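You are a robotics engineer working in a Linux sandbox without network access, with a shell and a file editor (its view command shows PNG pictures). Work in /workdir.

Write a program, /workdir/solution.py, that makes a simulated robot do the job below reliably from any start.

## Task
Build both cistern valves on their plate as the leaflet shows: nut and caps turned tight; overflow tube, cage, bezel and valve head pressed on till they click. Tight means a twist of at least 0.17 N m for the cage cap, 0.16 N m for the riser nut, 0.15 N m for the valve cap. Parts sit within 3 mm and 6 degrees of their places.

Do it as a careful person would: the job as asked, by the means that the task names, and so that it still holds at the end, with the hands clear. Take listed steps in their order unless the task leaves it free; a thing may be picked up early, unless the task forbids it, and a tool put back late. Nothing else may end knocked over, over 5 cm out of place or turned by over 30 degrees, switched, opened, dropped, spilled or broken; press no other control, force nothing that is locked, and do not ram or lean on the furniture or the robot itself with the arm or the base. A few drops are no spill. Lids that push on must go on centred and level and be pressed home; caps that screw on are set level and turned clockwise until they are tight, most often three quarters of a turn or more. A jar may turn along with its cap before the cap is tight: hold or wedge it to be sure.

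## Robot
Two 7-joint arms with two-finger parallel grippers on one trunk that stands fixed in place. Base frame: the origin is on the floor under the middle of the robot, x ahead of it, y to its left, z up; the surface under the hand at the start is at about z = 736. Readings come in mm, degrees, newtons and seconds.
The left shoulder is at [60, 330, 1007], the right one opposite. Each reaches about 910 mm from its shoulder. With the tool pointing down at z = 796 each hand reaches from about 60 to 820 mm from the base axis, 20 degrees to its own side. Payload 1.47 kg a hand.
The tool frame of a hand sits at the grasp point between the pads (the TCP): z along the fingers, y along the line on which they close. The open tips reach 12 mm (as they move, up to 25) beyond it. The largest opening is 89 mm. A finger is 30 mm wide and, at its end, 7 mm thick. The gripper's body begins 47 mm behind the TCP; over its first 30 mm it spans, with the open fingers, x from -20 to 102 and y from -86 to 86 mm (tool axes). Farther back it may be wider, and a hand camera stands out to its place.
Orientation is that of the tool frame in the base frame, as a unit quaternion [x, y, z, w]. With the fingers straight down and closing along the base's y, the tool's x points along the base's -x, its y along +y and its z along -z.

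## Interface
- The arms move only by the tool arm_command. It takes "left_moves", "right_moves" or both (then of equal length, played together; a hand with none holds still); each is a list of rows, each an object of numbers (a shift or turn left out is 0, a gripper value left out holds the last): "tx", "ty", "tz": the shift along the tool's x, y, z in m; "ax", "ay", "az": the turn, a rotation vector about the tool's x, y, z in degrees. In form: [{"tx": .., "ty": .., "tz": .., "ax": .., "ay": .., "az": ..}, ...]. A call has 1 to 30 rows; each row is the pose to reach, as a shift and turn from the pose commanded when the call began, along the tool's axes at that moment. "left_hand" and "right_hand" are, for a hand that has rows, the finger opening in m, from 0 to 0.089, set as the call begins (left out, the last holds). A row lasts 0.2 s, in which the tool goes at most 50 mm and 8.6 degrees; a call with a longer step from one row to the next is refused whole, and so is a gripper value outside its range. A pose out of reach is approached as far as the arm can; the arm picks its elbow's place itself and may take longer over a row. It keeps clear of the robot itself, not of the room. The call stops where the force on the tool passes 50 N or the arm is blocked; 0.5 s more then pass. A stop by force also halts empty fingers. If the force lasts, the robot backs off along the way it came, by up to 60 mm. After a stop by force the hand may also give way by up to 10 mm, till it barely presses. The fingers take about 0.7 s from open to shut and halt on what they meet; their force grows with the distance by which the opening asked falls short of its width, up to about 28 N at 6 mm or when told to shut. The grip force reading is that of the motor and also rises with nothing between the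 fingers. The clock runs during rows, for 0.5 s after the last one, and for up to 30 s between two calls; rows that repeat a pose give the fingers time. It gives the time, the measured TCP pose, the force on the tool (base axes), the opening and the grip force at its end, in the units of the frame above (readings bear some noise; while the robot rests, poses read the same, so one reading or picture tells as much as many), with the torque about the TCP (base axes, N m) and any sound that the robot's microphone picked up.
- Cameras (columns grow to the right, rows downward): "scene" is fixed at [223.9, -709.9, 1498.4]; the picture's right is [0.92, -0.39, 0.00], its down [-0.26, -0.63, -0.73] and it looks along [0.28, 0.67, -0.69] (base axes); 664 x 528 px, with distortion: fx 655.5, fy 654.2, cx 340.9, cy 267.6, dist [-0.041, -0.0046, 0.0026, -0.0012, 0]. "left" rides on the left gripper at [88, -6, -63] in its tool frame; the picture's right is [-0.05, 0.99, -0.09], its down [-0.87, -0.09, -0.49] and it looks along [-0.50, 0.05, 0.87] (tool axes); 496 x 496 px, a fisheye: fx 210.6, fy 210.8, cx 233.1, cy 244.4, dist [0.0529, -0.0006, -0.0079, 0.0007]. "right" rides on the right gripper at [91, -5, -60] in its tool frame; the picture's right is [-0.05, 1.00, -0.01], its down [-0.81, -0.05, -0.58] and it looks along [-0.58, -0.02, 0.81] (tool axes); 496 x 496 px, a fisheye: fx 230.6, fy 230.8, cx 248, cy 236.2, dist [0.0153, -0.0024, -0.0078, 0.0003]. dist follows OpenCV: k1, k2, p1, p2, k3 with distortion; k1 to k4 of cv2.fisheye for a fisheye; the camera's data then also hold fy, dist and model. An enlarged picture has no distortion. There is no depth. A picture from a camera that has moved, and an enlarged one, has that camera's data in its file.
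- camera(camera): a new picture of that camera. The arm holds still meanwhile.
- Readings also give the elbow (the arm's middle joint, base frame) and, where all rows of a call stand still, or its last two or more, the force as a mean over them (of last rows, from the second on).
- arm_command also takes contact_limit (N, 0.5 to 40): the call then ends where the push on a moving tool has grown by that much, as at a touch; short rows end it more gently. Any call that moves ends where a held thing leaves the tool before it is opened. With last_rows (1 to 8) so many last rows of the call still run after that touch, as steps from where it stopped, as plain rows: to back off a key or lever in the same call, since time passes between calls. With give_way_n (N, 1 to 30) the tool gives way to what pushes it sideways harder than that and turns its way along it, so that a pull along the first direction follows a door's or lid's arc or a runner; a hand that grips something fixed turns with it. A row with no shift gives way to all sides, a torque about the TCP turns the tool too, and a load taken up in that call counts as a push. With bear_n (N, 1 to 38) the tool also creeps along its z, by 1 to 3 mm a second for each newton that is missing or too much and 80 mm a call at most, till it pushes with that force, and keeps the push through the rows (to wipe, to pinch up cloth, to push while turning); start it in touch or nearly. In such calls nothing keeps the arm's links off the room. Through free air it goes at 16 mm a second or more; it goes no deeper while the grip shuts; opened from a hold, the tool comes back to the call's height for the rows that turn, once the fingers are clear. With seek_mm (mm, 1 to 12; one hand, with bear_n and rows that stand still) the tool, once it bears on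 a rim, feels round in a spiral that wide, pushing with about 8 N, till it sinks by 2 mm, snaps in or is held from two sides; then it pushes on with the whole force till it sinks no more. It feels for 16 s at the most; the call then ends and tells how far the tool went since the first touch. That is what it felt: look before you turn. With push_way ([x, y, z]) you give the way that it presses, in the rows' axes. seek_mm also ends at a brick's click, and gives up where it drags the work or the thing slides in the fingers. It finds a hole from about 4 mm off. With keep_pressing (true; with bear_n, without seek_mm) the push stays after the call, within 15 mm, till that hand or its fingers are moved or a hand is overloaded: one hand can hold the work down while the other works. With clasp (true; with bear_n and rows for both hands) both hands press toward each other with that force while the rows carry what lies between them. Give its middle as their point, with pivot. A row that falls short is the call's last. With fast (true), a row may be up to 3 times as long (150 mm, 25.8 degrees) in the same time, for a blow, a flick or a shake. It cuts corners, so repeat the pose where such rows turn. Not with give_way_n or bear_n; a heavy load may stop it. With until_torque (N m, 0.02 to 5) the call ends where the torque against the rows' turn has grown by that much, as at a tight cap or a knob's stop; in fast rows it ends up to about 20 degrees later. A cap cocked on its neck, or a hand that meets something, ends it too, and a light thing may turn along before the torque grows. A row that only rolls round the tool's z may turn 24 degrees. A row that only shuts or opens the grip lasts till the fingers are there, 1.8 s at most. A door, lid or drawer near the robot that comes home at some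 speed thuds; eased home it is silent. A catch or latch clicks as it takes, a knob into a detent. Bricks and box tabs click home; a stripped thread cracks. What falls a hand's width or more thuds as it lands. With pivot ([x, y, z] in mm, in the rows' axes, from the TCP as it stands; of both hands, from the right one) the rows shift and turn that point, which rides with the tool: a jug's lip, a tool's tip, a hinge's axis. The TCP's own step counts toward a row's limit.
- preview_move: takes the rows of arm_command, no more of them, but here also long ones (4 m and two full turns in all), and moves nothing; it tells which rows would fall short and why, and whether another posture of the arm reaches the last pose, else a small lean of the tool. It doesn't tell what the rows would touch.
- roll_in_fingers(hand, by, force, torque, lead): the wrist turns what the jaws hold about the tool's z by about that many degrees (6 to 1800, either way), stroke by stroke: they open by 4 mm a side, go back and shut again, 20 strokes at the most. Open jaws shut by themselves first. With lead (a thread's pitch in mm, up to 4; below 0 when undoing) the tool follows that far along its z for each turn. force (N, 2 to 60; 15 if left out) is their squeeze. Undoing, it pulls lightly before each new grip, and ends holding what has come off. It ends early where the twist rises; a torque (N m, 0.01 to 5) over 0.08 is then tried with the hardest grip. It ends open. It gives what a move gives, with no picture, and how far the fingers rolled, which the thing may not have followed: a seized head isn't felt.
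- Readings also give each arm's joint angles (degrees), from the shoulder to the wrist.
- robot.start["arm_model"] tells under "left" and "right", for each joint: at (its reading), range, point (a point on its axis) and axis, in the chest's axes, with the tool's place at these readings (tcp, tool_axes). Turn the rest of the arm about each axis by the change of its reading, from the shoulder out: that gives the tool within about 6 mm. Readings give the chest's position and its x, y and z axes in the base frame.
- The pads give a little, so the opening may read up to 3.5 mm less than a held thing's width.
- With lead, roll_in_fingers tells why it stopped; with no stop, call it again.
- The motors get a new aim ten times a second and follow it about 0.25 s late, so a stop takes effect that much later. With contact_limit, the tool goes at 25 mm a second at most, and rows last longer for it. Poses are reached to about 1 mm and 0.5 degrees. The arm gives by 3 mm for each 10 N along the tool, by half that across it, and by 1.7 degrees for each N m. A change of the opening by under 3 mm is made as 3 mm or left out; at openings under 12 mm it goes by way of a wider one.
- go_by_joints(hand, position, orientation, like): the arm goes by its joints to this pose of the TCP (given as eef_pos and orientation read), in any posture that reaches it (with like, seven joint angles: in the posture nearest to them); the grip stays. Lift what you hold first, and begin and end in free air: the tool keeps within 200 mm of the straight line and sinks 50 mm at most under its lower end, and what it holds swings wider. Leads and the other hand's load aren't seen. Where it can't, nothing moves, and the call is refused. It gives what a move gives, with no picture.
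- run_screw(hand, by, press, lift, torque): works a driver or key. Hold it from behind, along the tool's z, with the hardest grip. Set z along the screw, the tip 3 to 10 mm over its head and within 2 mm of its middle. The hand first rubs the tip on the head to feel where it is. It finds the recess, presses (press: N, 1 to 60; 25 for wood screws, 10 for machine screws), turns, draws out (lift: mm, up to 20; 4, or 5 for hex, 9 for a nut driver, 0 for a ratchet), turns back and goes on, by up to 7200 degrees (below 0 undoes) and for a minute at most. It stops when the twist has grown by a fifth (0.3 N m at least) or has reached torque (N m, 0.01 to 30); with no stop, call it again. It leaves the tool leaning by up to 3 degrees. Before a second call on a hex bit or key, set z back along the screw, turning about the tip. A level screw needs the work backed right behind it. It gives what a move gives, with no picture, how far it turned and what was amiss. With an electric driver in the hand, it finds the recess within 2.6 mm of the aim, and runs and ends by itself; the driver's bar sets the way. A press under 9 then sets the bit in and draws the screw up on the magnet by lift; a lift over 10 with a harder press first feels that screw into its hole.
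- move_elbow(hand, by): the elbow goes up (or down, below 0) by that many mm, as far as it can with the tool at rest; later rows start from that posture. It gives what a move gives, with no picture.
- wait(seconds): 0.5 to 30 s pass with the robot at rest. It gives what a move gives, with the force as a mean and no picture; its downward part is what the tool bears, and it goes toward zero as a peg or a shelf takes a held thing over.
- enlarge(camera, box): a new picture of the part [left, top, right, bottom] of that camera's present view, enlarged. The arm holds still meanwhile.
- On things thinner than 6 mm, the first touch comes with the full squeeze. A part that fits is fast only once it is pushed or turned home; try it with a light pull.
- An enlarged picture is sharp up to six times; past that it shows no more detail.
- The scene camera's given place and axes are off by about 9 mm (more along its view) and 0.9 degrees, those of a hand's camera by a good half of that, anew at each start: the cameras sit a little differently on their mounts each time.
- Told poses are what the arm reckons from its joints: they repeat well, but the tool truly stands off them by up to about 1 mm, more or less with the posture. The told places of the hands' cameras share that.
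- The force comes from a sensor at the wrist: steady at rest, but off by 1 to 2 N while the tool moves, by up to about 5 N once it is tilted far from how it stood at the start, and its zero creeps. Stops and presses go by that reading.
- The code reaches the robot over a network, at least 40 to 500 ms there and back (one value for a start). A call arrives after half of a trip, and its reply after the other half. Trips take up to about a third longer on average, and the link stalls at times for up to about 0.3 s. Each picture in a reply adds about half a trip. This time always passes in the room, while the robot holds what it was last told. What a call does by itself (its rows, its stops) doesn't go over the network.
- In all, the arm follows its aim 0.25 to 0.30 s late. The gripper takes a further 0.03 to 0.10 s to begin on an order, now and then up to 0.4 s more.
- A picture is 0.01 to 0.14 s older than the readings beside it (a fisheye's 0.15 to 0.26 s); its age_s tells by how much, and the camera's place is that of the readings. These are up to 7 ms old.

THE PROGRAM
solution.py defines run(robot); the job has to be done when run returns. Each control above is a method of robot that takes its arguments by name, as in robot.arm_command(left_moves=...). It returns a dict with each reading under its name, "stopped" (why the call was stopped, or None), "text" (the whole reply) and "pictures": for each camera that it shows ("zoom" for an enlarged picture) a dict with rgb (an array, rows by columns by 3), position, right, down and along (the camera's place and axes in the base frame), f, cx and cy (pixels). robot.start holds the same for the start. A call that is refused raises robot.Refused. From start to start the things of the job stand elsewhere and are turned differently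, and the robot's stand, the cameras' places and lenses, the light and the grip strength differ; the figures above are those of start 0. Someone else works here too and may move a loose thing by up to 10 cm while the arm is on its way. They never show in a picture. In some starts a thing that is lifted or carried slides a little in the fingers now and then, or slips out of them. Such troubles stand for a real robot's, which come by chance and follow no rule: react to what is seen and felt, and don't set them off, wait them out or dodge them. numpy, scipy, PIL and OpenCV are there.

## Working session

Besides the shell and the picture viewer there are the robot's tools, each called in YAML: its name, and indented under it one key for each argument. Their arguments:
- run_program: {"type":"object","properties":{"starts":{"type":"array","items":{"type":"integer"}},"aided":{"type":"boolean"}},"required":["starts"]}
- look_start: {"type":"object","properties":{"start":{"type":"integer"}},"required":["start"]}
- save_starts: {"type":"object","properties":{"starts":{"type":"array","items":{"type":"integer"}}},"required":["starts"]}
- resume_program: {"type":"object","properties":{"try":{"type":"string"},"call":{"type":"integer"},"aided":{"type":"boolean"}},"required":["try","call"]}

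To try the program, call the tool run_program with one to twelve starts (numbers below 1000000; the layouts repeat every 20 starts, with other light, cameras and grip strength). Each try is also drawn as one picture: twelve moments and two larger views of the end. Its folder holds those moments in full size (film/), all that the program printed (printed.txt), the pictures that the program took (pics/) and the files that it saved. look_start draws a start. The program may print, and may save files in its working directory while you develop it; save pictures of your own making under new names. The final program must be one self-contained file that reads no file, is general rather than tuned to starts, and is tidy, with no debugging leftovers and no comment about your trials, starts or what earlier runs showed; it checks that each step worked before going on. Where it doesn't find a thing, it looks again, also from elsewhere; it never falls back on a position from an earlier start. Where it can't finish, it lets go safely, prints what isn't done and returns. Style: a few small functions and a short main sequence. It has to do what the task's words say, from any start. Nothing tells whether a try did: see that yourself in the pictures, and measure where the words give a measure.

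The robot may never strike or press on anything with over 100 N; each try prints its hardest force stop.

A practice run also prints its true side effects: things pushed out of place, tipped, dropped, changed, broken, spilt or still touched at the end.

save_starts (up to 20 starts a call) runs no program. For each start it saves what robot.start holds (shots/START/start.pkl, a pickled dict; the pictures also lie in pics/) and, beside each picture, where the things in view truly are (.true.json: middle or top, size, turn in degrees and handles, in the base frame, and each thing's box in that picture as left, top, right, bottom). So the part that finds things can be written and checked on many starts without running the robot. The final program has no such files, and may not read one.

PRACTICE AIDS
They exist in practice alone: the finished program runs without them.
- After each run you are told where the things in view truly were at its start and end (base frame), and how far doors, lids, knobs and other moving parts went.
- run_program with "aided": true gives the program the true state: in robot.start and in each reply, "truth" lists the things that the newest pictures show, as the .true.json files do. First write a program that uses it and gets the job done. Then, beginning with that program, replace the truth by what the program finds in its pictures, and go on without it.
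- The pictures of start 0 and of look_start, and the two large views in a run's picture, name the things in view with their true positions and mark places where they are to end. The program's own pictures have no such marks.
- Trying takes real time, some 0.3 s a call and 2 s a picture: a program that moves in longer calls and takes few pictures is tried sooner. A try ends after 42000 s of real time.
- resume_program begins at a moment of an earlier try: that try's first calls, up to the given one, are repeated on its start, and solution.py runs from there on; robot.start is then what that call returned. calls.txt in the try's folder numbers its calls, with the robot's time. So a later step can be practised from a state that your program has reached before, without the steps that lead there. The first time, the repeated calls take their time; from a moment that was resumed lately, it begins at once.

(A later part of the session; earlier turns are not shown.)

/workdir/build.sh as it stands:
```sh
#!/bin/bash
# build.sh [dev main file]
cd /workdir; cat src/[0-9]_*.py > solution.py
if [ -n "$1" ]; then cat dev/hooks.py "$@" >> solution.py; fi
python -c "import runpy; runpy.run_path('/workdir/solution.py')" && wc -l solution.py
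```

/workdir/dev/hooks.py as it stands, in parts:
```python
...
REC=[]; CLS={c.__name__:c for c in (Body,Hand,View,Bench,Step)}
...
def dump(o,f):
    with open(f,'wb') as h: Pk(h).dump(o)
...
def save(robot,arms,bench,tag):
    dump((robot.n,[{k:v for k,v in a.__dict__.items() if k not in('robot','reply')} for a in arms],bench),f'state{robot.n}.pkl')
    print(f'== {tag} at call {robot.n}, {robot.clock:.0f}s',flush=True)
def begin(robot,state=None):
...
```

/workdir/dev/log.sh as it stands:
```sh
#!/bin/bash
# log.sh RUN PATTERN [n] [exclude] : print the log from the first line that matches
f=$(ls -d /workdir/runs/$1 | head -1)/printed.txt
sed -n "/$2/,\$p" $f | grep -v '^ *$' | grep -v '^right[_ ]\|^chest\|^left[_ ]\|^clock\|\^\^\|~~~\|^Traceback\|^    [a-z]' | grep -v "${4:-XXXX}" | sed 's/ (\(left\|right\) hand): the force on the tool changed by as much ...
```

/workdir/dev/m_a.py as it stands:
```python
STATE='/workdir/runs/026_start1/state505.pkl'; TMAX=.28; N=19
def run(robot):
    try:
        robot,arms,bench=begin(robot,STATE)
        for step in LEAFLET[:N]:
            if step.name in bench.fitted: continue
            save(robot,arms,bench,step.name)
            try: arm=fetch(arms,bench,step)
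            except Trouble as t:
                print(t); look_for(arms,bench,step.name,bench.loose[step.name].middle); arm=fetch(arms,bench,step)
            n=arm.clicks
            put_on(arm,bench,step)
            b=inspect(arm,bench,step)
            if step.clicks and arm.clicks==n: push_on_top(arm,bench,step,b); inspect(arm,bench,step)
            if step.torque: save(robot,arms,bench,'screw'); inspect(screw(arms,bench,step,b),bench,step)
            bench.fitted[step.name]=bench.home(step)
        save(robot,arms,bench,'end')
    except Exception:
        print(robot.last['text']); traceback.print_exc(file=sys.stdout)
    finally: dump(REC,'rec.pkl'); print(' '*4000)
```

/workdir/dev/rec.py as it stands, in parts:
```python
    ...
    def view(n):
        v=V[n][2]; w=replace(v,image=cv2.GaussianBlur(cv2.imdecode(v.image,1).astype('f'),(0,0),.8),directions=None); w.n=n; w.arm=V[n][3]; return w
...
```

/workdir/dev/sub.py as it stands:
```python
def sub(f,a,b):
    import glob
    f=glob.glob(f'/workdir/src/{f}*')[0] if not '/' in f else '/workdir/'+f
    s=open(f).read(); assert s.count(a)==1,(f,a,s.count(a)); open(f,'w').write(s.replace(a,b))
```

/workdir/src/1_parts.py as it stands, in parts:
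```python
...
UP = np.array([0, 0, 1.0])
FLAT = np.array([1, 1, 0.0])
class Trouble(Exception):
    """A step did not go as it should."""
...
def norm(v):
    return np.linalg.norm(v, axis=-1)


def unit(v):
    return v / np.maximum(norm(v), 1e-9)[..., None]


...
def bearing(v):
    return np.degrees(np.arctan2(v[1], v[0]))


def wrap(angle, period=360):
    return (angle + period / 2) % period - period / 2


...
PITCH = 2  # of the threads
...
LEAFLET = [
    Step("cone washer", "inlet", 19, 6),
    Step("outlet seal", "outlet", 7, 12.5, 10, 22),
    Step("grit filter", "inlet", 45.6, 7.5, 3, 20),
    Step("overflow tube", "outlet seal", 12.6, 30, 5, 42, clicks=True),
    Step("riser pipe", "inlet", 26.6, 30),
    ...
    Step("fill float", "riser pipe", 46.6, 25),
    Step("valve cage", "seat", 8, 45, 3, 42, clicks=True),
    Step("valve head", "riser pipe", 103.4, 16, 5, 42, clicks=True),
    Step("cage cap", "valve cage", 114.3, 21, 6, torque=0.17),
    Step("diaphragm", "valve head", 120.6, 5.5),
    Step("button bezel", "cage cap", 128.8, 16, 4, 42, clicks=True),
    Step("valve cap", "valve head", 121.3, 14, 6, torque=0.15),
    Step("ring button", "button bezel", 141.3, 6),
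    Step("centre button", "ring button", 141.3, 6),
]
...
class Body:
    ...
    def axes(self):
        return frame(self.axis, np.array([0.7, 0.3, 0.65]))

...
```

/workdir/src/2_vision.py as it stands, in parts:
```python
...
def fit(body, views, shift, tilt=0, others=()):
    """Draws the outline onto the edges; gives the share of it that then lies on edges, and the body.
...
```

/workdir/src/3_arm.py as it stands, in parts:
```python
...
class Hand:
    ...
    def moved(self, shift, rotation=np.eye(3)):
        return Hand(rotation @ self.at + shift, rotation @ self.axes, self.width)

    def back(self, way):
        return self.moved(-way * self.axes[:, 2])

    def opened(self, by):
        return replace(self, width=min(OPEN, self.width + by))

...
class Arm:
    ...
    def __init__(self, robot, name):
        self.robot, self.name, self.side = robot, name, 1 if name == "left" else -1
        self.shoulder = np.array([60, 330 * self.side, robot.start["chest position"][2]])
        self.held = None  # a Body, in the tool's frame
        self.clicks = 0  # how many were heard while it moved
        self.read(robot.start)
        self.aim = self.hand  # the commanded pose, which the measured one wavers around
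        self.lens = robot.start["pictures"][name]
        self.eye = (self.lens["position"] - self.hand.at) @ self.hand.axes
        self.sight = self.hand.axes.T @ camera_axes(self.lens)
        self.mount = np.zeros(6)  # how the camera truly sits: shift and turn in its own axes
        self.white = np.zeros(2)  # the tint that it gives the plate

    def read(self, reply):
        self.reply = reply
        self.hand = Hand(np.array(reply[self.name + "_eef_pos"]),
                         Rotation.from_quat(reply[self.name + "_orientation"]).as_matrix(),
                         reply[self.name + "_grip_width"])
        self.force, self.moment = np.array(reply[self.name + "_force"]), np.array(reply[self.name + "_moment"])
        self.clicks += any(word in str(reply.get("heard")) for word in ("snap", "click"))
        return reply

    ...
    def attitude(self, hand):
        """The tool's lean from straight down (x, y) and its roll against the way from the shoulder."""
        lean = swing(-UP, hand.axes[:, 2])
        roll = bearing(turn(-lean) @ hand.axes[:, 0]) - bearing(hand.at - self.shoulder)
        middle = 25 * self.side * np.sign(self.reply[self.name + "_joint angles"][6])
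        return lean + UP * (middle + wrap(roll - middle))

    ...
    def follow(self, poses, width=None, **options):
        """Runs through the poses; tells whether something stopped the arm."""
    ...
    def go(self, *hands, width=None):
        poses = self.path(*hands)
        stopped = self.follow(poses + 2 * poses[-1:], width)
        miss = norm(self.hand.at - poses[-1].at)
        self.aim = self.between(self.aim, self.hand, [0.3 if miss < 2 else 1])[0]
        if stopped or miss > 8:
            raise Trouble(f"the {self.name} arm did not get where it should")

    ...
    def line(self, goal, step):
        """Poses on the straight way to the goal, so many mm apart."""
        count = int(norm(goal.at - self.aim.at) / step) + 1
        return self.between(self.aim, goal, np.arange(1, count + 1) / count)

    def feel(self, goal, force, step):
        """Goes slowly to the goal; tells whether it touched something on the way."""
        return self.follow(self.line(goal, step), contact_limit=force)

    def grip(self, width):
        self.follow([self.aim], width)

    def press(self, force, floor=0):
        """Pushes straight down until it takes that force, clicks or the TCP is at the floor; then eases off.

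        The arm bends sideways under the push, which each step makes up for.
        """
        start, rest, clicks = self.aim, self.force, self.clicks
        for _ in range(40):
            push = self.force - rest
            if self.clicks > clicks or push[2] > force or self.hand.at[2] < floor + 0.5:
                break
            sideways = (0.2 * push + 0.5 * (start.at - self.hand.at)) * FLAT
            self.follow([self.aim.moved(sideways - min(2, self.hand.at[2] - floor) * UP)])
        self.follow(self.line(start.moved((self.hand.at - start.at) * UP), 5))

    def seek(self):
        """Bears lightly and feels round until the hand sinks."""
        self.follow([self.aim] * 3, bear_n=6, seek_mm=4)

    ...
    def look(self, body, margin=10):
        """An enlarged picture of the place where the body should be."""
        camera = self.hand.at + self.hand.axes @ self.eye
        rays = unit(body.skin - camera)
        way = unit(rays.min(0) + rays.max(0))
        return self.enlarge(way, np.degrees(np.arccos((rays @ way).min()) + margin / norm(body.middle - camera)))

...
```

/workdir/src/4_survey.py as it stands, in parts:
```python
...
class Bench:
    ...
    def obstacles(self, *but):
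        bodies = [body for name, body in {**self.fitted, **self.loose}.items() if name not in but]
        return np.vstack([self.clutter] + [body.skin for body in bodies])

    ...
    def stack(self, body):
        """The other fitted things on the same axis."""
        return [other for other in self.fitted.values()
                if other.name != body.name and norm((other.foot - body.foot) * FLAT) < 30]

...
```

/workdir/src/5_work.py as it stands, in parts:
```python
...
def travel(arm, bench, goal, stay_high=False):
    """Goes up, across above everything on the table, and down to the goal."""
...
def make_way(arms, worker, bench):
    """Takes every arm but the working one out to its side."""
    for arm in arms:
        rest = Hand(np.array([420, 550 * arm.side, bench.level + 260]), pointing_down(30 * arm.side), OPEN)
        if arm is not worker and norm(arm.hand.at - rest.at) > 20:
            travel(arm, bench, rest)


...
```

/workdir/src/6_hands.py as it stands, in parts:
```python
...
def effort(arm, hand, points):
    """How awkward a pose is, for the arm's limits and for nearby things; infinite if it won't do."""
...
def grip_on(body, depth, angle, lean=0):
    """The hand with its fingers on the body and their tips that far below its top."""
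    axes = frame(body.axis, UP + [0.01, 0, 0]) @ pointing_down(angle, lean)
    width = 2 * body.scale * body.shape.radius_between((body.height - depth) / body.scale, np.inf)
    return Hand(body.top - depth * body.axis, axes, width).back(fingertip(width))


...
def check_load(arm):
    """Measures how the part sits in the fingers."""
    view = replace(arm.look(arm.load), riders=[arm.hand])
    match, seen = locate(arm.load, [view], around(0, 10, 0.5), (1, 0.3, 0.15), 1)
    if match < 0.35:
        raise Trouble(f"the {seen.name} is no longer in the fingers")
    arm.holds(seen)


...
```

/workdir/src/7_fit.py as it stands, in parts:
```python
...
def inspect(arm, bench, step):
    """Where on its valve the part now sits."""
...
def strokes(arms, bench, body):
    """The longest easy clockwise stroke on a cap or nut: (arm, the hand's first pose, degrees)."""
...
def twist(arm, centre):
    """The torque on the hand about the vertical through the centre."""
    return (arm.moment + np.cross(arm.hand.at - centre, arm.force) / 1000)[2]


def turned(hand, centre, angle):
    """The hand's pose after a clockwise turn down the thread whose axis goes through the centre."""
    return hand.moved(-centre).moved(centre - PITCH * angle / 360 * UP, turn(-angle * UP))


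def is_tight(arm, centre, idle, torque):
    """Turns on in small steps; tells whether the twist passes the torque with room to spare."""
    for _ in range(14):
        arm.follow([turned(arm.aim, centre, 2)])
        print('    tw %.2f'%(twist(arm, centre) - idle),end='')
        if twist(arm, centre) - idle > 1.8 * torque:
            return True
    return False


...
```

```bash
cd /workdir && cat > /tmp/e.py <<'EOF'
exec(open('dev/sub.py').read())
s=open('src/3_arm.py').read()
a,b=s.index('    def press(self'),s.index('    def seek(self')
s=s[:a]+'''    def clasp(self):
        """Shuts the fingers on something fixed, giving way to it."""
        self.follow([self.aim] * 3, 0, give_way_n=1)

    @property
    def strain(self):
        """The force on the hand, with its tipping torque counted as a side force on top of a valve."""
        return self.force + np.cross(self.moment, UP) / 0.15

    def press(self, force, floor=0):
        """Pushes straight down until it takes that force, clicks or the TCP is at the floor; then eases off.

        The arm bends outward under the push, which each step makes up for.
        """
        start, rest, clicks = self.aim, self.strain, self.clicks
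        outward = unit((start.at - self.shoulder) * FLAT)
        for _ in range(40):
            push = self.strain - rest
            if self.clicks != clicks or push[2] > force or self.hand.at[2] < floor + 0.5:
                break
            sideways = (0.15 * push + 0.3 * (start.at - self.hand.at)) * FLAT - 0.25 * outward * (push[2] > 2)
            self.follow([self.aim.moved(sideways - min(2, self.hand.at[2] - floor) * UP)])
        self.follow(self.line(start.moved((self.hand.at - start.at) * UP), 3))

'''+s[b:]
open('src/3_arm.py','w').write(s)
sub('3_','''        self.clicks += any(word in str(reply.get("heard")) for word in ("snap", "click"))''','''        heard = str(reply.get("heard"))
        self.clicks += ("snap" in heard or "click" in heard) - ("pop" in heard)''')
sub('3_','# how many were heard while it moved','# how many it has heard, less the pops of parts that came loose')
s=open('src/7_fit.py').read()
s=s[:s.index('def is_tight(')]+'''def wind(arm, centre, stroke, torque):
    """Grips and turns through a stroke; gives how far it got, and whether the twist passed the torque.

    The hand shifts with any side force, which could lever the valve out of its snap fit.
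    """
    rest, idle, done = arm.strain, twist(arm, centre), 0
    arm.clasp()
    if arm.hand.width < 32:
        raise Trouble("the fingers missed what they should turn")
    centre, slow = (centre - arm.aim.at) @ arm.aim.axes, False
    while done < stroke and twist(arm, arm.aim.at + arm.aim.axes @ centre) - idle < torque:
        hand = arm.aim.moved(0.1 * (arm.strain - rest) * FLAT)
        angles = [2] if slow else steps(0, min(24, stroke - done))
        slow |= arm.follow([turned(hand, hand.at + hand.axes @ centre, angle) for angle in angles], until_torque=0.15 + slow)
        done += wrap(bearing(hand.axes[:, 1]) - bearing(arm.aim.axes[:, 1])) + 1e-3
        print(' %.0f:%.2f(%.0f)'%(done,twist(arm, arm.aim.at + arm.aim.axes @ centre) - idle,norm((arm.strain-rest)[:2])),end='')
    print()
    return done, done < stroke


def screw(arms, bench, step, body):
    """Turns a cap or nut down, stroke by stroke, until it is tight; gives the arm that did it."""
    home = bench.home(step)
    arm, last, stroke = strokes(arms, bench, home)
    print(' strokes',arm.name,arm.attitude(last),stroke)
    make_way(arms, arm, bench)
    start, was_tight = last.opened(10).moved(body.foot - home.foot), False
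    travel(arm, bench, start.moved(20 * UP))
    arm.feel(start, 3, 4)
    for _ in range(2600 // stroke + 2):
        done, tight = wind(arm, home.foot, stroke, 1.8 * step.torque)
        arm.grip(start.width)
        if tight and was_tight:
            arm.go(arm.aim.moved(40 * UP))
            return arm
        was_tight = tight
        start = start.moved(-min(PITCH * done / 360, start.at[2] - last.at[2]) * UP)
        arm.follow([turned(start, home.foot, angle) for angle in steps(done, 0)] + [start])
    raise Trouble(f"the {step.name} does not get tight")


def steps(a, b):
    return np.linspace(a, b, int(abs(b - a) / 8.2) + 2)[1:]
'''
open('src/7_fit.py','w').write(s)
sub('1_','"seat", 8, 45, 3,','"seat", 8.6, 45, 2,')
sub('1_','"riser pipe", 103.4, 16, 5,','"riser pipe", 102.4, 16, 6.5,')
sub('1_','"valve cage", 114.3, 21, 6,','"valve cage", 115.4, 21, 4,')
sub('1_','"valve head", 120.6,','"valve head", 119.6,')
sub('1_','"cage cap", 128.8,','"cage cap", 129.9,')
sub('1_','"valve head", 121.3, 14, 6','"valve head", 120.3, 14, 4')
sub('1_','"button bezel", 141.3,','"button bezel", 142.4,')
sub('1_','"ring button", 141.3,','"ring button", 142.4,')
sub('dev/m_a.py',"026_start1/state505","027_start1/state671")
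sub('dev/m_a.py',"            save(robot,arms,bench,step.name)\n","            if step.name not in bench.loose and step.torque:\n                inspect(screw(arms,bench,step,bench.home(step).moved(step.rest*UP)),bench,step); bench.fitted[step.name]=bench.home(step); continue\n            save(robot,arms,bench,step.name)\n")
EOF
python /tmp/e.py && ./build.sh dev/m_a.py
```

```text
1361 solution.py
```

resume_program:
  try: "027_start1"
  call: 671
  aided: true

```text
start 1: the program ran to its end; ended at 1268 s after 74 calls; force stops 0; side effects: fill diaphragm is still touched; picture: runs/031_start1/film.png
truly, at the start (base frame, mm): outlet seal middle [369.0, -340.0, 740.0], turned -61.0 degrees; half flush float middle [668.0, -175.0, 744.0], turned 117.0 degrees; float spacer middle [528.0, -521.0, 740.0], turned 84.0 degrees; full flush float middle [597.0, -430.0, 740.0], turned -10.0 degrees; ring button middle [438.0, 221.0, 743.0], turned 143.0 degrees; centre button middle [321.0, -424.0, 744.0], turned 123.0 degrees; cone washer middle [548.0, 130.0, 735.0], turned 42.0 degrees; grit filter middle [707.0, 114.0, 742.0], turned -158.0 degrees; riser pipe middle [472.0, -191.0, 776.0], turned 167.0 degrees; float stop middle [663.0, -92.0, 738.0], turned 174.0 degrees; fill float middle [424.0, 132.0, 751.0], turned -77.0 degrees; diaphragm middle [607.0, -87.0, 739.0], turned 87.0 degrees; overflow tube middle [332.0, 98.0, 748.0], turned 176.0 degrees; valve cage middle [777.0, 219.0, 764.0], turned -137.0 degrees; cage cap middle [385.0, 331.0, 743.0], turned 14.0 degrees; button bezel middle [399.0, -74.0, 745.0], turned 24.0 degrees
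truly, at the end (base frame, mm): outlet seal middle [512.0, 19.0, 757.0], turned -33.0 degrees; ring button middle [438.0, 221.0, 743.0], turned 143.0 degrees; centre button middle [321.0, -424.0, 744.0], turned 123.0 degrees; riser pipe middle [504.0, -105.0, 813.0], turned 167.0 degrees; float stop middle [504.0, -106.0, 782.0], turned 41.0 degrees; fill float middle [504.0, -105.0, 809.0], turned -124.0 degrees; diaphragm middle [607.0, -86.0, 769.0], turned 87.0 degrees; overflow tube middle [512.0, 19.0, 806.0], turned -11.0 degrees; valve cage middle [513.0, 19.0, 809.0], turned 76.0 degrees; cage cap middle [513.0, 19.0, 869.0], turned -136.0 degrees; button bezel middle [399.0, -74.0, 745.0], turned 24.0 degrees; riser nut middle [504.0, -106.0, 764.0], turned 70.0 degrees; valve head middle [504.0, -105.0, 859.0], turned -33.0 degrees; valve cap middle [625.0, 386.0, 740.0], turned -85.0 degrees; leaflet middle [836.0, -158.0, 858.0], turned -98.0 degrees; tube holder middle [601.0, 188.0, 738.0], turned -90.0 degrees
```

```bash
cd /workdir && dev/log.sh 031_start1 "." 130 "fit \[\|held\|'contact_limit': 4"
```

```text
 strokes left [0. 0. 94.49] 180
 24:0.03(2) 48:0.04(2) 72:0.04(3) 96:0.02(3) 120:0.03(4) 144:0.01(2) 168:-0.03(4) 180:0.00(1)
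 24:0.05(2) 48:0.04(5) 72:0.04(3) 96:0.04(4) 120:0.04(4) 144:0.04(3) 168:-0.01(5) 180:0.04(5)
 24:0.04(2) 48:0.01(0) 72:0.05(3) 96:0.05(2) 120:0.02(1) 144:0.02(2) 168:0.05(3) 180:0.03(1)
 24:0.01(1) 48:0.04(1) 72:0.03(0) 96:0.04(2) 120:0.04(3) #717 1216s arm_ l {'until_torque': 0.15} 3 [513.6, 19.4, 883.3] F [0.4, 0.0, -0.6] M [0.16, 0.0, -0.2] w 49.9 27.0 stop 3 (left hand): the torque grew by the amount asked; the comm 
 139:-0.23(1) 141:0.25(0) 143:0.27(1) 145:0.28(0) 147:0.31(2)
 #725 1228s arm_ l {'until_torque': 0.15} 3 [513.2, 18.5, 882.5] F [0.2, -0.9, -0.3] M [0.18, -0.05, -0.28] w 49.2 28.4 stop 2 (left hand): the torque grew by the amount asked; the comm 
 0:-0.31(0) 2:0.30(0) 4:0.30(0) 6:0.29(0) 8:0.79(1)
 fit loc [732] 0.77 cage cap [513.5 18.61 854.52] ax[0.56 0.04] s0.995 [-0.27 0.39 -2.1 ]
 after 0.77 col 0.4 [-0.27 0.39 -2.1 ] level 113.3
 TRUE cage cap [513.0, 19.0, 869.0] yaw -136.0 tilt 0 levels [115.78 139.89]
== diaphragm at call 732, 1234s
 grip right [606.86 -85.74 765.97] [-0. -0. -24.07] w 12.2 14
 fit loc [737, 740] 0.86 diaphragm [606.8 -85.65 731.49] ax[-0. 0.] s0.995 [-0.06 0.09 0.1 ]
 #743 1266s arm_ r {'right_hand': 0.0082} 1 [606.7, -84.9, 765.9] F [-0.3, -0.2, -0.4] M [0.07, -0.08, 0.0] w 12.0 12.6 
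5.01 times; it has an f, cx and cy of its own
 line 1349, in run
 line 1100, in fetch
 line 1040, in pick
 line 1289, in w
 line 1046, in check_load
 line 1289, in w
 line 420, in locate
 line 1289, in w
 line 1296, in _fit
 line 1296, in <genexpr>
AttributeError: 'View' object has no attribute 'n'
```

```bash
cd /workdir && python - <<'EOF'
exec(open('/workdir/dev/sub.py').read())
sub('6_','''    view = replace(arm.look(arm.load), riders=[arm.hand])
''','''    view = arm.look(arm.load)
    view.riders = [arm.hand]
''')
EOF
cat > dev/m_x.py <<'EOF'
def run(robot):
    try:
        robot,arms,bench=begin(robot,'/workdir/runs/027_start1/state671.pkl')
        step=LEAFLET[13]; home=bench.home(step); body=home.moved(4*UP)
        arm, start, stroke = strokes(arms, bench, home)
        robot.quiet=True
        start = start.moved(body.foot - home.foot).opened(10)
        travel(arm,bench,start.moved(20*UP))
        for name,gain,opt,up in (('give',0,dict(give_way_n=1),0),('g.25',.25,{},0),('both',.15,dict(give_way_n=1),0),('shallow',.25,{},7),('shallow give',0,dict(give_way_n=1),7)):
            arm.go(start.moved(up*UP))
            rest=arm.strain; arm.clasp(); arm.aim=arm.hand; L=[]; t=robot.clock
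            for sg in (1,-1,1,-1):
              for k in range(6):
                h=arm.aim.moved(gain*(arm.strain-rest)*FLAT)
                arm.follow([turned(h, h.at, sg*a) for a in (8,16,24)],until_torque=.15,**opt)
                if opt: arm.aim=arm.hand
                L.append(norm((arm.strain-rest)[:2]))
            print(name,np.round(L).astype(int),'rms %.1f'%np.sqrt(np.mean(np.square(L))),arm.attitude(arm.hand),arm.hand.at-start.at,robot.clock-t)
            arm.grip(start.width)
        save(robot,arms,bench,'end')
    except Exception:
        print(robot.last['text']); traceback.print_exc(file=sys.stdout)
    finally: dump(REC,'rec.pkl'); print(' '*4000)
EOF
./build.sh dev/m_x.py
```

```text
1363 solution.py
```

resume_program:
  try: "027_start1"
  call: 671
  aided: true

```text
start 1: the program ran to its end; ended at 1324 s after 137 calls; force stops 0; side effects: the hand isn't clear of outlet head; outlet head was turned back after it was tightened; picture: runs/032_start1/film.png
truly, at the start (base frame, mm): outlet seal middle [369.0, -340.0, 740.0], turned -61.0 degrees; half flush float middle [668.0, -175.0, 744.0], turned 117.0 degrees; float spacer middle [528.0, -521.0, 740.0], turned 84.0 degrees; full flush float middle [597.0, -430.0, 740.0], turned -10.0 degrees; ring button middle [438.0, 221.0, 743.0], turned 143.0 degrees; centre button middle [321.0, -424.0, 744.0], turned 123.0 degrees; cone washer middle [548.0, 130.0, 735.0], turned 42.0 degrees; grit filter middle [707.0, 114.0, 742.0], turned -158.0 degrees; riser pipe middle [472.0, -191.0, 776.0], turned 167.0 degrees; float stop middle [663.0, -92.0, 738.0], turned 174.0 degrees; fill float middle [424.0, 132.0, 751.0], turned -77.0 degrees; diaphragm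 middle [607.0, -87.0, 739.0], turned 87.0 degrees; overflow tube middle [332.0, 98.0, 748.0], turned 176.0 degrees; valve cage middle [777.0, 219.0, 764.0], turned -137.0 degrees; cage cap middle [385.0, 331.0, 743.0], turned 14.0 degrees; button bezel middle [399.0, -74.0, 745.0], turned 24.0 degrees
truly, at the end (base frame, mm): outlet seal middle [512.0, 19.0, 757.0], turned -33.0 degrees; ring button middle [438.0, 221.0, 743.0], turned 143.0 degrees; centre button middle [321.0, -424.0, 744.0], turned 123.0 degrees; riser pipe middle [504.0, -105.0, 813.0], turned 167.0 degrees; float stop middle [504.0, -106.0, 782.0], turned 41.0 degrees; fill float middle [504.0, -105.0, 809.0], turned -124.0 degrees; diaphragm middle [607.0, -87.0, 739.0], turned 87.0 degrees; overflow tube middle [512.0, 19.0, 806.0], turned -11.0 degrees; valve cage middle [513.0, 19.0, 810.0], turned 166.0 degrees; cage cap middle [513.0, 19.0, 874.0], turned -166.0 degrees; button bezel middle [399.0, -74.0, 745.0], turned 24.0 degrees; riser nut middle [504.0, -106.0, 764.0], turned 70.0 degrees; valve head middle [504.0, -105.0, 859.0], turned -33.0 degrees; valve cap middle [625.0, 386.0, 740.0], turned -85.0 degrees; tube holder middle [601.0, 188.0, 738.0], turned -90.0 degrees; leaflet middle [836.0, -158.0, 858.0], turned -98.0 degrees
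```

```bash
cd /workdir && dev/log.sh 032_start1 "." 30
```

```text
 #675 1150s arm_ l {'give_way_n': 1, 'left_hand': 0.0} 3 [513.8, 18.2, 886.4] F [-0.8, -0.7, -0.6] M [0.13, -0.12, 0.03] w 49.9 28.0 {'heard': 'pop'}
give [0 0 1 1 1 1 1 1 1 0 1 1 1 1 2 0 1 1 1 0 1 1 1 1] rms 1.1 [0.1 0.06 94.3 ] [-0.06 0.47 -0.09] 31.0
g.25 [1 1 1 1 1 1 1 1 1 1 0 0 1 1 1 0 1 0 0 0 1 0 0 1] rms 0.7 [-0.4 -0.23 94.53] [-1.96 0.97 1.01] 31.199999999999818
both [1 1 1 1 1 1 1 1 1 1 1 1 0 0 0 1 0 0 1 1 0 1 1 1] rms 0.8 [0.1 0.06 94.02] [0.34 0.47 1.51] 31.399999999999864
shallow [1 1 1 1 1 1 1 0 1 0 0 0 0 1 0 2 1 1 1 1 0 1 1 1] rms 0.8 [-0.4 -0.23 94.68] [-0.46 1.17 7.61] 31.59999999999991
shallow give [0 0 1 0 1 1 1 1 1 1 0 1 0 1 0 1 0 1 0 1 1 0 0 0] rms 0.8 [-0.71 -0.15 94.7 ] [-0.36 0.87 7.01] 31.09999999999991
== end at call 808, 1324s
```

```bash
cd /workdir && cat > dev/m_x.py <<'EOF'
def run(robot):
    try:
        robot,arms,bench=begin(robot,'/workdir/runs/027_start1/state671.pkl')
        step=LEAFLET[13]; home=bench.home(step); body=home.moved(4*UP)
        arm, start, stroke = strokes(arms, bench, home)
        robot.quiet=True
        start = start.moved(body.foot - home.foot).opened(10)
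        def reseat():
            arm.grip(60); arm.go(arm.aim.moved(50*UP))
            cage=bench.fitted['valve cage']; pts=bench.obstacles('valve cage')
            h=min((grip_on(cage,60,a,55) for a in range(0,360,10)),key=lambda h:effort(arm,h.opened(14),pts)).back(-12)
            travel(arm,bench,h.opened(14).back(50)); arm.feel(h,4,4); arm.follow([arm.aim]*3,0,give_way_n=1)
            arm.press(34,h.at[2]-6); arm.grip(64); arm.go(h.back(50)); travel(arm,bench,start.moved(20*UP))
        travel(arm,bench,start.moved(20*UP))
        for name,gain,opt,up in (('give',0,dict(give_way_n=1),0),('g.25',.25,{},0),('both',.15,dict(give_way_n=1),0),('shallow',.25,{},7),('shallow give',0,dict(give_way_n=1),7)):
            arm.go(start.moved(up*UP))
            match, seen = fit(body, [arm.look(body)], (1.5, 1, 1), 0, bench.stack(body)); O=[]
            for _ in range(5):
                across = arm.hand.axes[:, 1]
                off = (seen.middle - arm.hand.at) @ across; O.append(off)
                if abs(off) < 0.25: break
                arm.follow([arm.aim.moved(off * across)])
            rest=arm.strain; arm.grip(0); print('grip',np.array(O),(seen.middle - arm.hand.at) @ arm.hand.axes,(arm.strain-rest)@arm.hand.axes); L=[]; t=robot.clock
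            for sg in (1,-1,1,-1):
              for k in range(6 if sg>0 else 5):
                if arm.clicks<0: break
                h=arm.aim.moved(gain*(arm.strain-rest)*FLAT)
                arm.follow([turned(h, h.at, sg*a) for a in (8,16,24)],until_torque=.15,**opt)
                if opt: arm.aim=arm.hand
                L.append(norm((arm.strain-rest)[:2]))
            print(name,np.round(L).astype(int),'rms %.1f'%np.sqrt(np.mean(np.square(L))),arm.attitude(arm.hand),arm.hand.at-start.at,robot.clock-t)
            arm.grip(start.width)
            if arm.clicks<0: reseat()
        save(robot,arms,bench,'end')
    except Exception:
        print(robot.last['text']); traceback.print_exc(file=sys.stdout)
    finally: dump(REC,'rec.pkl'); print(' '*4000)
EOF
./build.sh dev/m_x.py
```

```text
1377 solution.py
```

resume_program:
  try: "027_start1"
  call: 671
  aided: true

```text
start 1: the program ran to its end; ended at 1373 s after 168 calls; force stops 0; side effects: the hand isn't clear of outlet head; outlet head was turned back after it was tightened; picture: runs/033_start1/film.png
truly, at the start (base frame, mm): outlet seal middle [369.0, -340.0, 740.0], turned -61.0 degrees; half flush float middle [668.0, -175.0, 744.0], turned 117.0 degrees; float spacer middle [528.0, -521.0, 740.0], turned 84.0 degrees; full flush float middle [597.0, -430.0, 740.0], turned -10.0 degrees; ring button middle [438.0, 221.0, 743.0], turned 143.0 degrees; centre button middle [321.0, -424.0, 744.0], turned 123.0 degrees; cone washer middle [548.0, 130.0, 735.0], turned 42.0 degrees; grit filter middle [707.0, 114.0, 742.0], turned -158.0 degrees; riser pipe middle [472.0, -191.0, 776.0], turned 167.0 degrees; float stop middle [663.0, -92.0, 738.0], turned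 174.0 degrees; fill float middle [424.0, 132.0, 751.0], turned -77.0 degrees; diaphragm middle [607.0, -87.0, 739.0], turned 87.0 degrees; overflow tube middle [332.0, 98.0, 748.0], turned 176.0 degrees; valve cage middle [777.0, 219.0, 764.0], turned -137.0 degrees; cage cap middle [385.0, 331.0, 743.0], turned 14.0 degrees; button bezel middle [399.0, -74.0, 745.0], turned 24.0 degrees
truly, at the end (base frame, mm): outlet seal middle [512.0, 19.0, 757.0], turned -33.0 degrees; ring button middle [438.0, 221.0, 743.0], turned 143.0 degrees; centre button middle [321.0, -424.0, 744.0], turned 123.0 degrees; riser pipe middle [504.0, -105.0, 813.0], turned 167.0 degrees; float stop middle [504.0, -106.0, 782.0], turned 41.0 degrees; fill float middle [504.0, -105.0, 809.0], turned -124.0 degrees; diaphragm middle [607.0, -87.0, 739.0], turned 87.0 degrees; valve cage middle [513.0, 19.0, 809.0], turned 53.0 degrees; cage cap middle [513.0, 19.0, 872.0], turned -46.0 degrees; button bezel middle [399.0, -74.0, 745.0], turned 24.0 degrees; riser nut middle [504.0, -106.0, 764.0], turned 70.0 degrees; valve head middle [504.0, -105.0, 859.0], turned -33.0 degrees; valve cap middle [625.0, 386.0, 740.0], turned -85.0 degrees; tube holder middle [601.0, 188.0, 738.0], turned -90.0 degrees; leaflet middle [836.0, -158.0, 858.0], turned -98.0 degrees
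```

```bash
cd /workdir && dev/log.sh 033_start1 "." 40
```

```text
 fit [675] 0.85 cage cap [514.2 19.35 859.49] ax[0. -0.]
grip [-0.3 -0.3 -0.3 1.13 -0.18] [1.29 0.34 14.91] [0.07 0.58 -0.2 ]
 #692 1170s arm_ l {'until_torque': 0.15, 'give_way_n': 1} 3 [513.3, 19.5, 886.3] F [-0.1, -0.8, -0.5] M [0.12, 0.01, 0.04] w 49.9 27.6 {'heard': 'pop'}
give [0 2 3 1 1 1 1 1 1 2 1 1] rms 1.6 [0. 0. 46.34] [-0.46 1.27 0.01] 15.5
 #698 untwist left [34.1, -5.0, -0.4, 98.8, 0.1, 86.1, -0.2] None
 #709 1200s arm_ l {} 1 [507.4, 26.3, 812.9] F [-0.8, 5.4, 24.3] M [-0.2, -0.3, 0.37] w 49.9 27.6 {'heard': 'snap'}
 press #710 [34. 806.65] 813.2:3(3) 813.1:7(2) 813.1:11(3) 813.0:14(4) 813.0:19(6) 812.9:20(4) 812.9:24(5)snap 812.8:-1(3) drift [0.4 0.3]
 #715 untwist left [35.5, -5.0, -0.8, 98.7, -0.2, 86.3, 0.0] None
 fit [719] 0.84 cage cap [514.03 19.41 859.31] ax[0. -0.]
grip [-0.26 -0.26 -0.26 0.39 0.37] [0.57 -0.02 15.19] [0.26 0.04 -0.5 ]
g.25 [1 3 1 4 2 1 1 2 1 3 3 2 3 2 2 3 2 0 1 2 2 2] rms 2.1 [0.58 -0.05 46.5 ] [-0.16 0.57 -0.19] 29.200000000000045
 fit [750] 0.39 cage cap [514.18 19.14 859.98] ax[0. -0.]
grip [-0.43 -0.3 -0.3 0.78 -0.1 ] [0.68 0.26 14.92] [1.38 -3.14 -1.01]
both [1 1 1 0 2 1 0 1 1 1 1 0 2 0 1 1 1 1 3 1 1 1] rms 1.1 [-0.71 0.16 46.38] [-0.46 0.87 -0.09] 28.5
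 fit [780] 0.26 cage cap [513.82 18.81 860.22] ax[-0. 0.]
grip [0.34 0.29 0.29 -1.02 0.2 ] [-0.26 0.2 21.88] [0.02 -0.09 -0.1 ]
shallow [1 0 1 1 1 1 1 0 0 2 1 0 0 2 1 0 0 1 0 0 1 0] rms 0.9 [-0.11 -0.01 46.59] [-0.06 0.97 7.31] 28.5
 fit [810] 0.28 cage cap [513.91 18.94 860.27] ax[-0. 0.]
grip [-0.58 0.3 0.27 0.27 -0.71] [0.59 0.35 21.73] [0.12 0.2 0. ]
shallow give [0 0 0 1 0 1 1 1 1 1 1 1 0 0 0 0 2 2 0 1 1 2] rms 0.8 [-0.26 0.32 46.5 ] [-0.36 0.87 7.41] 28.5
== end at call 839, 1373s
```

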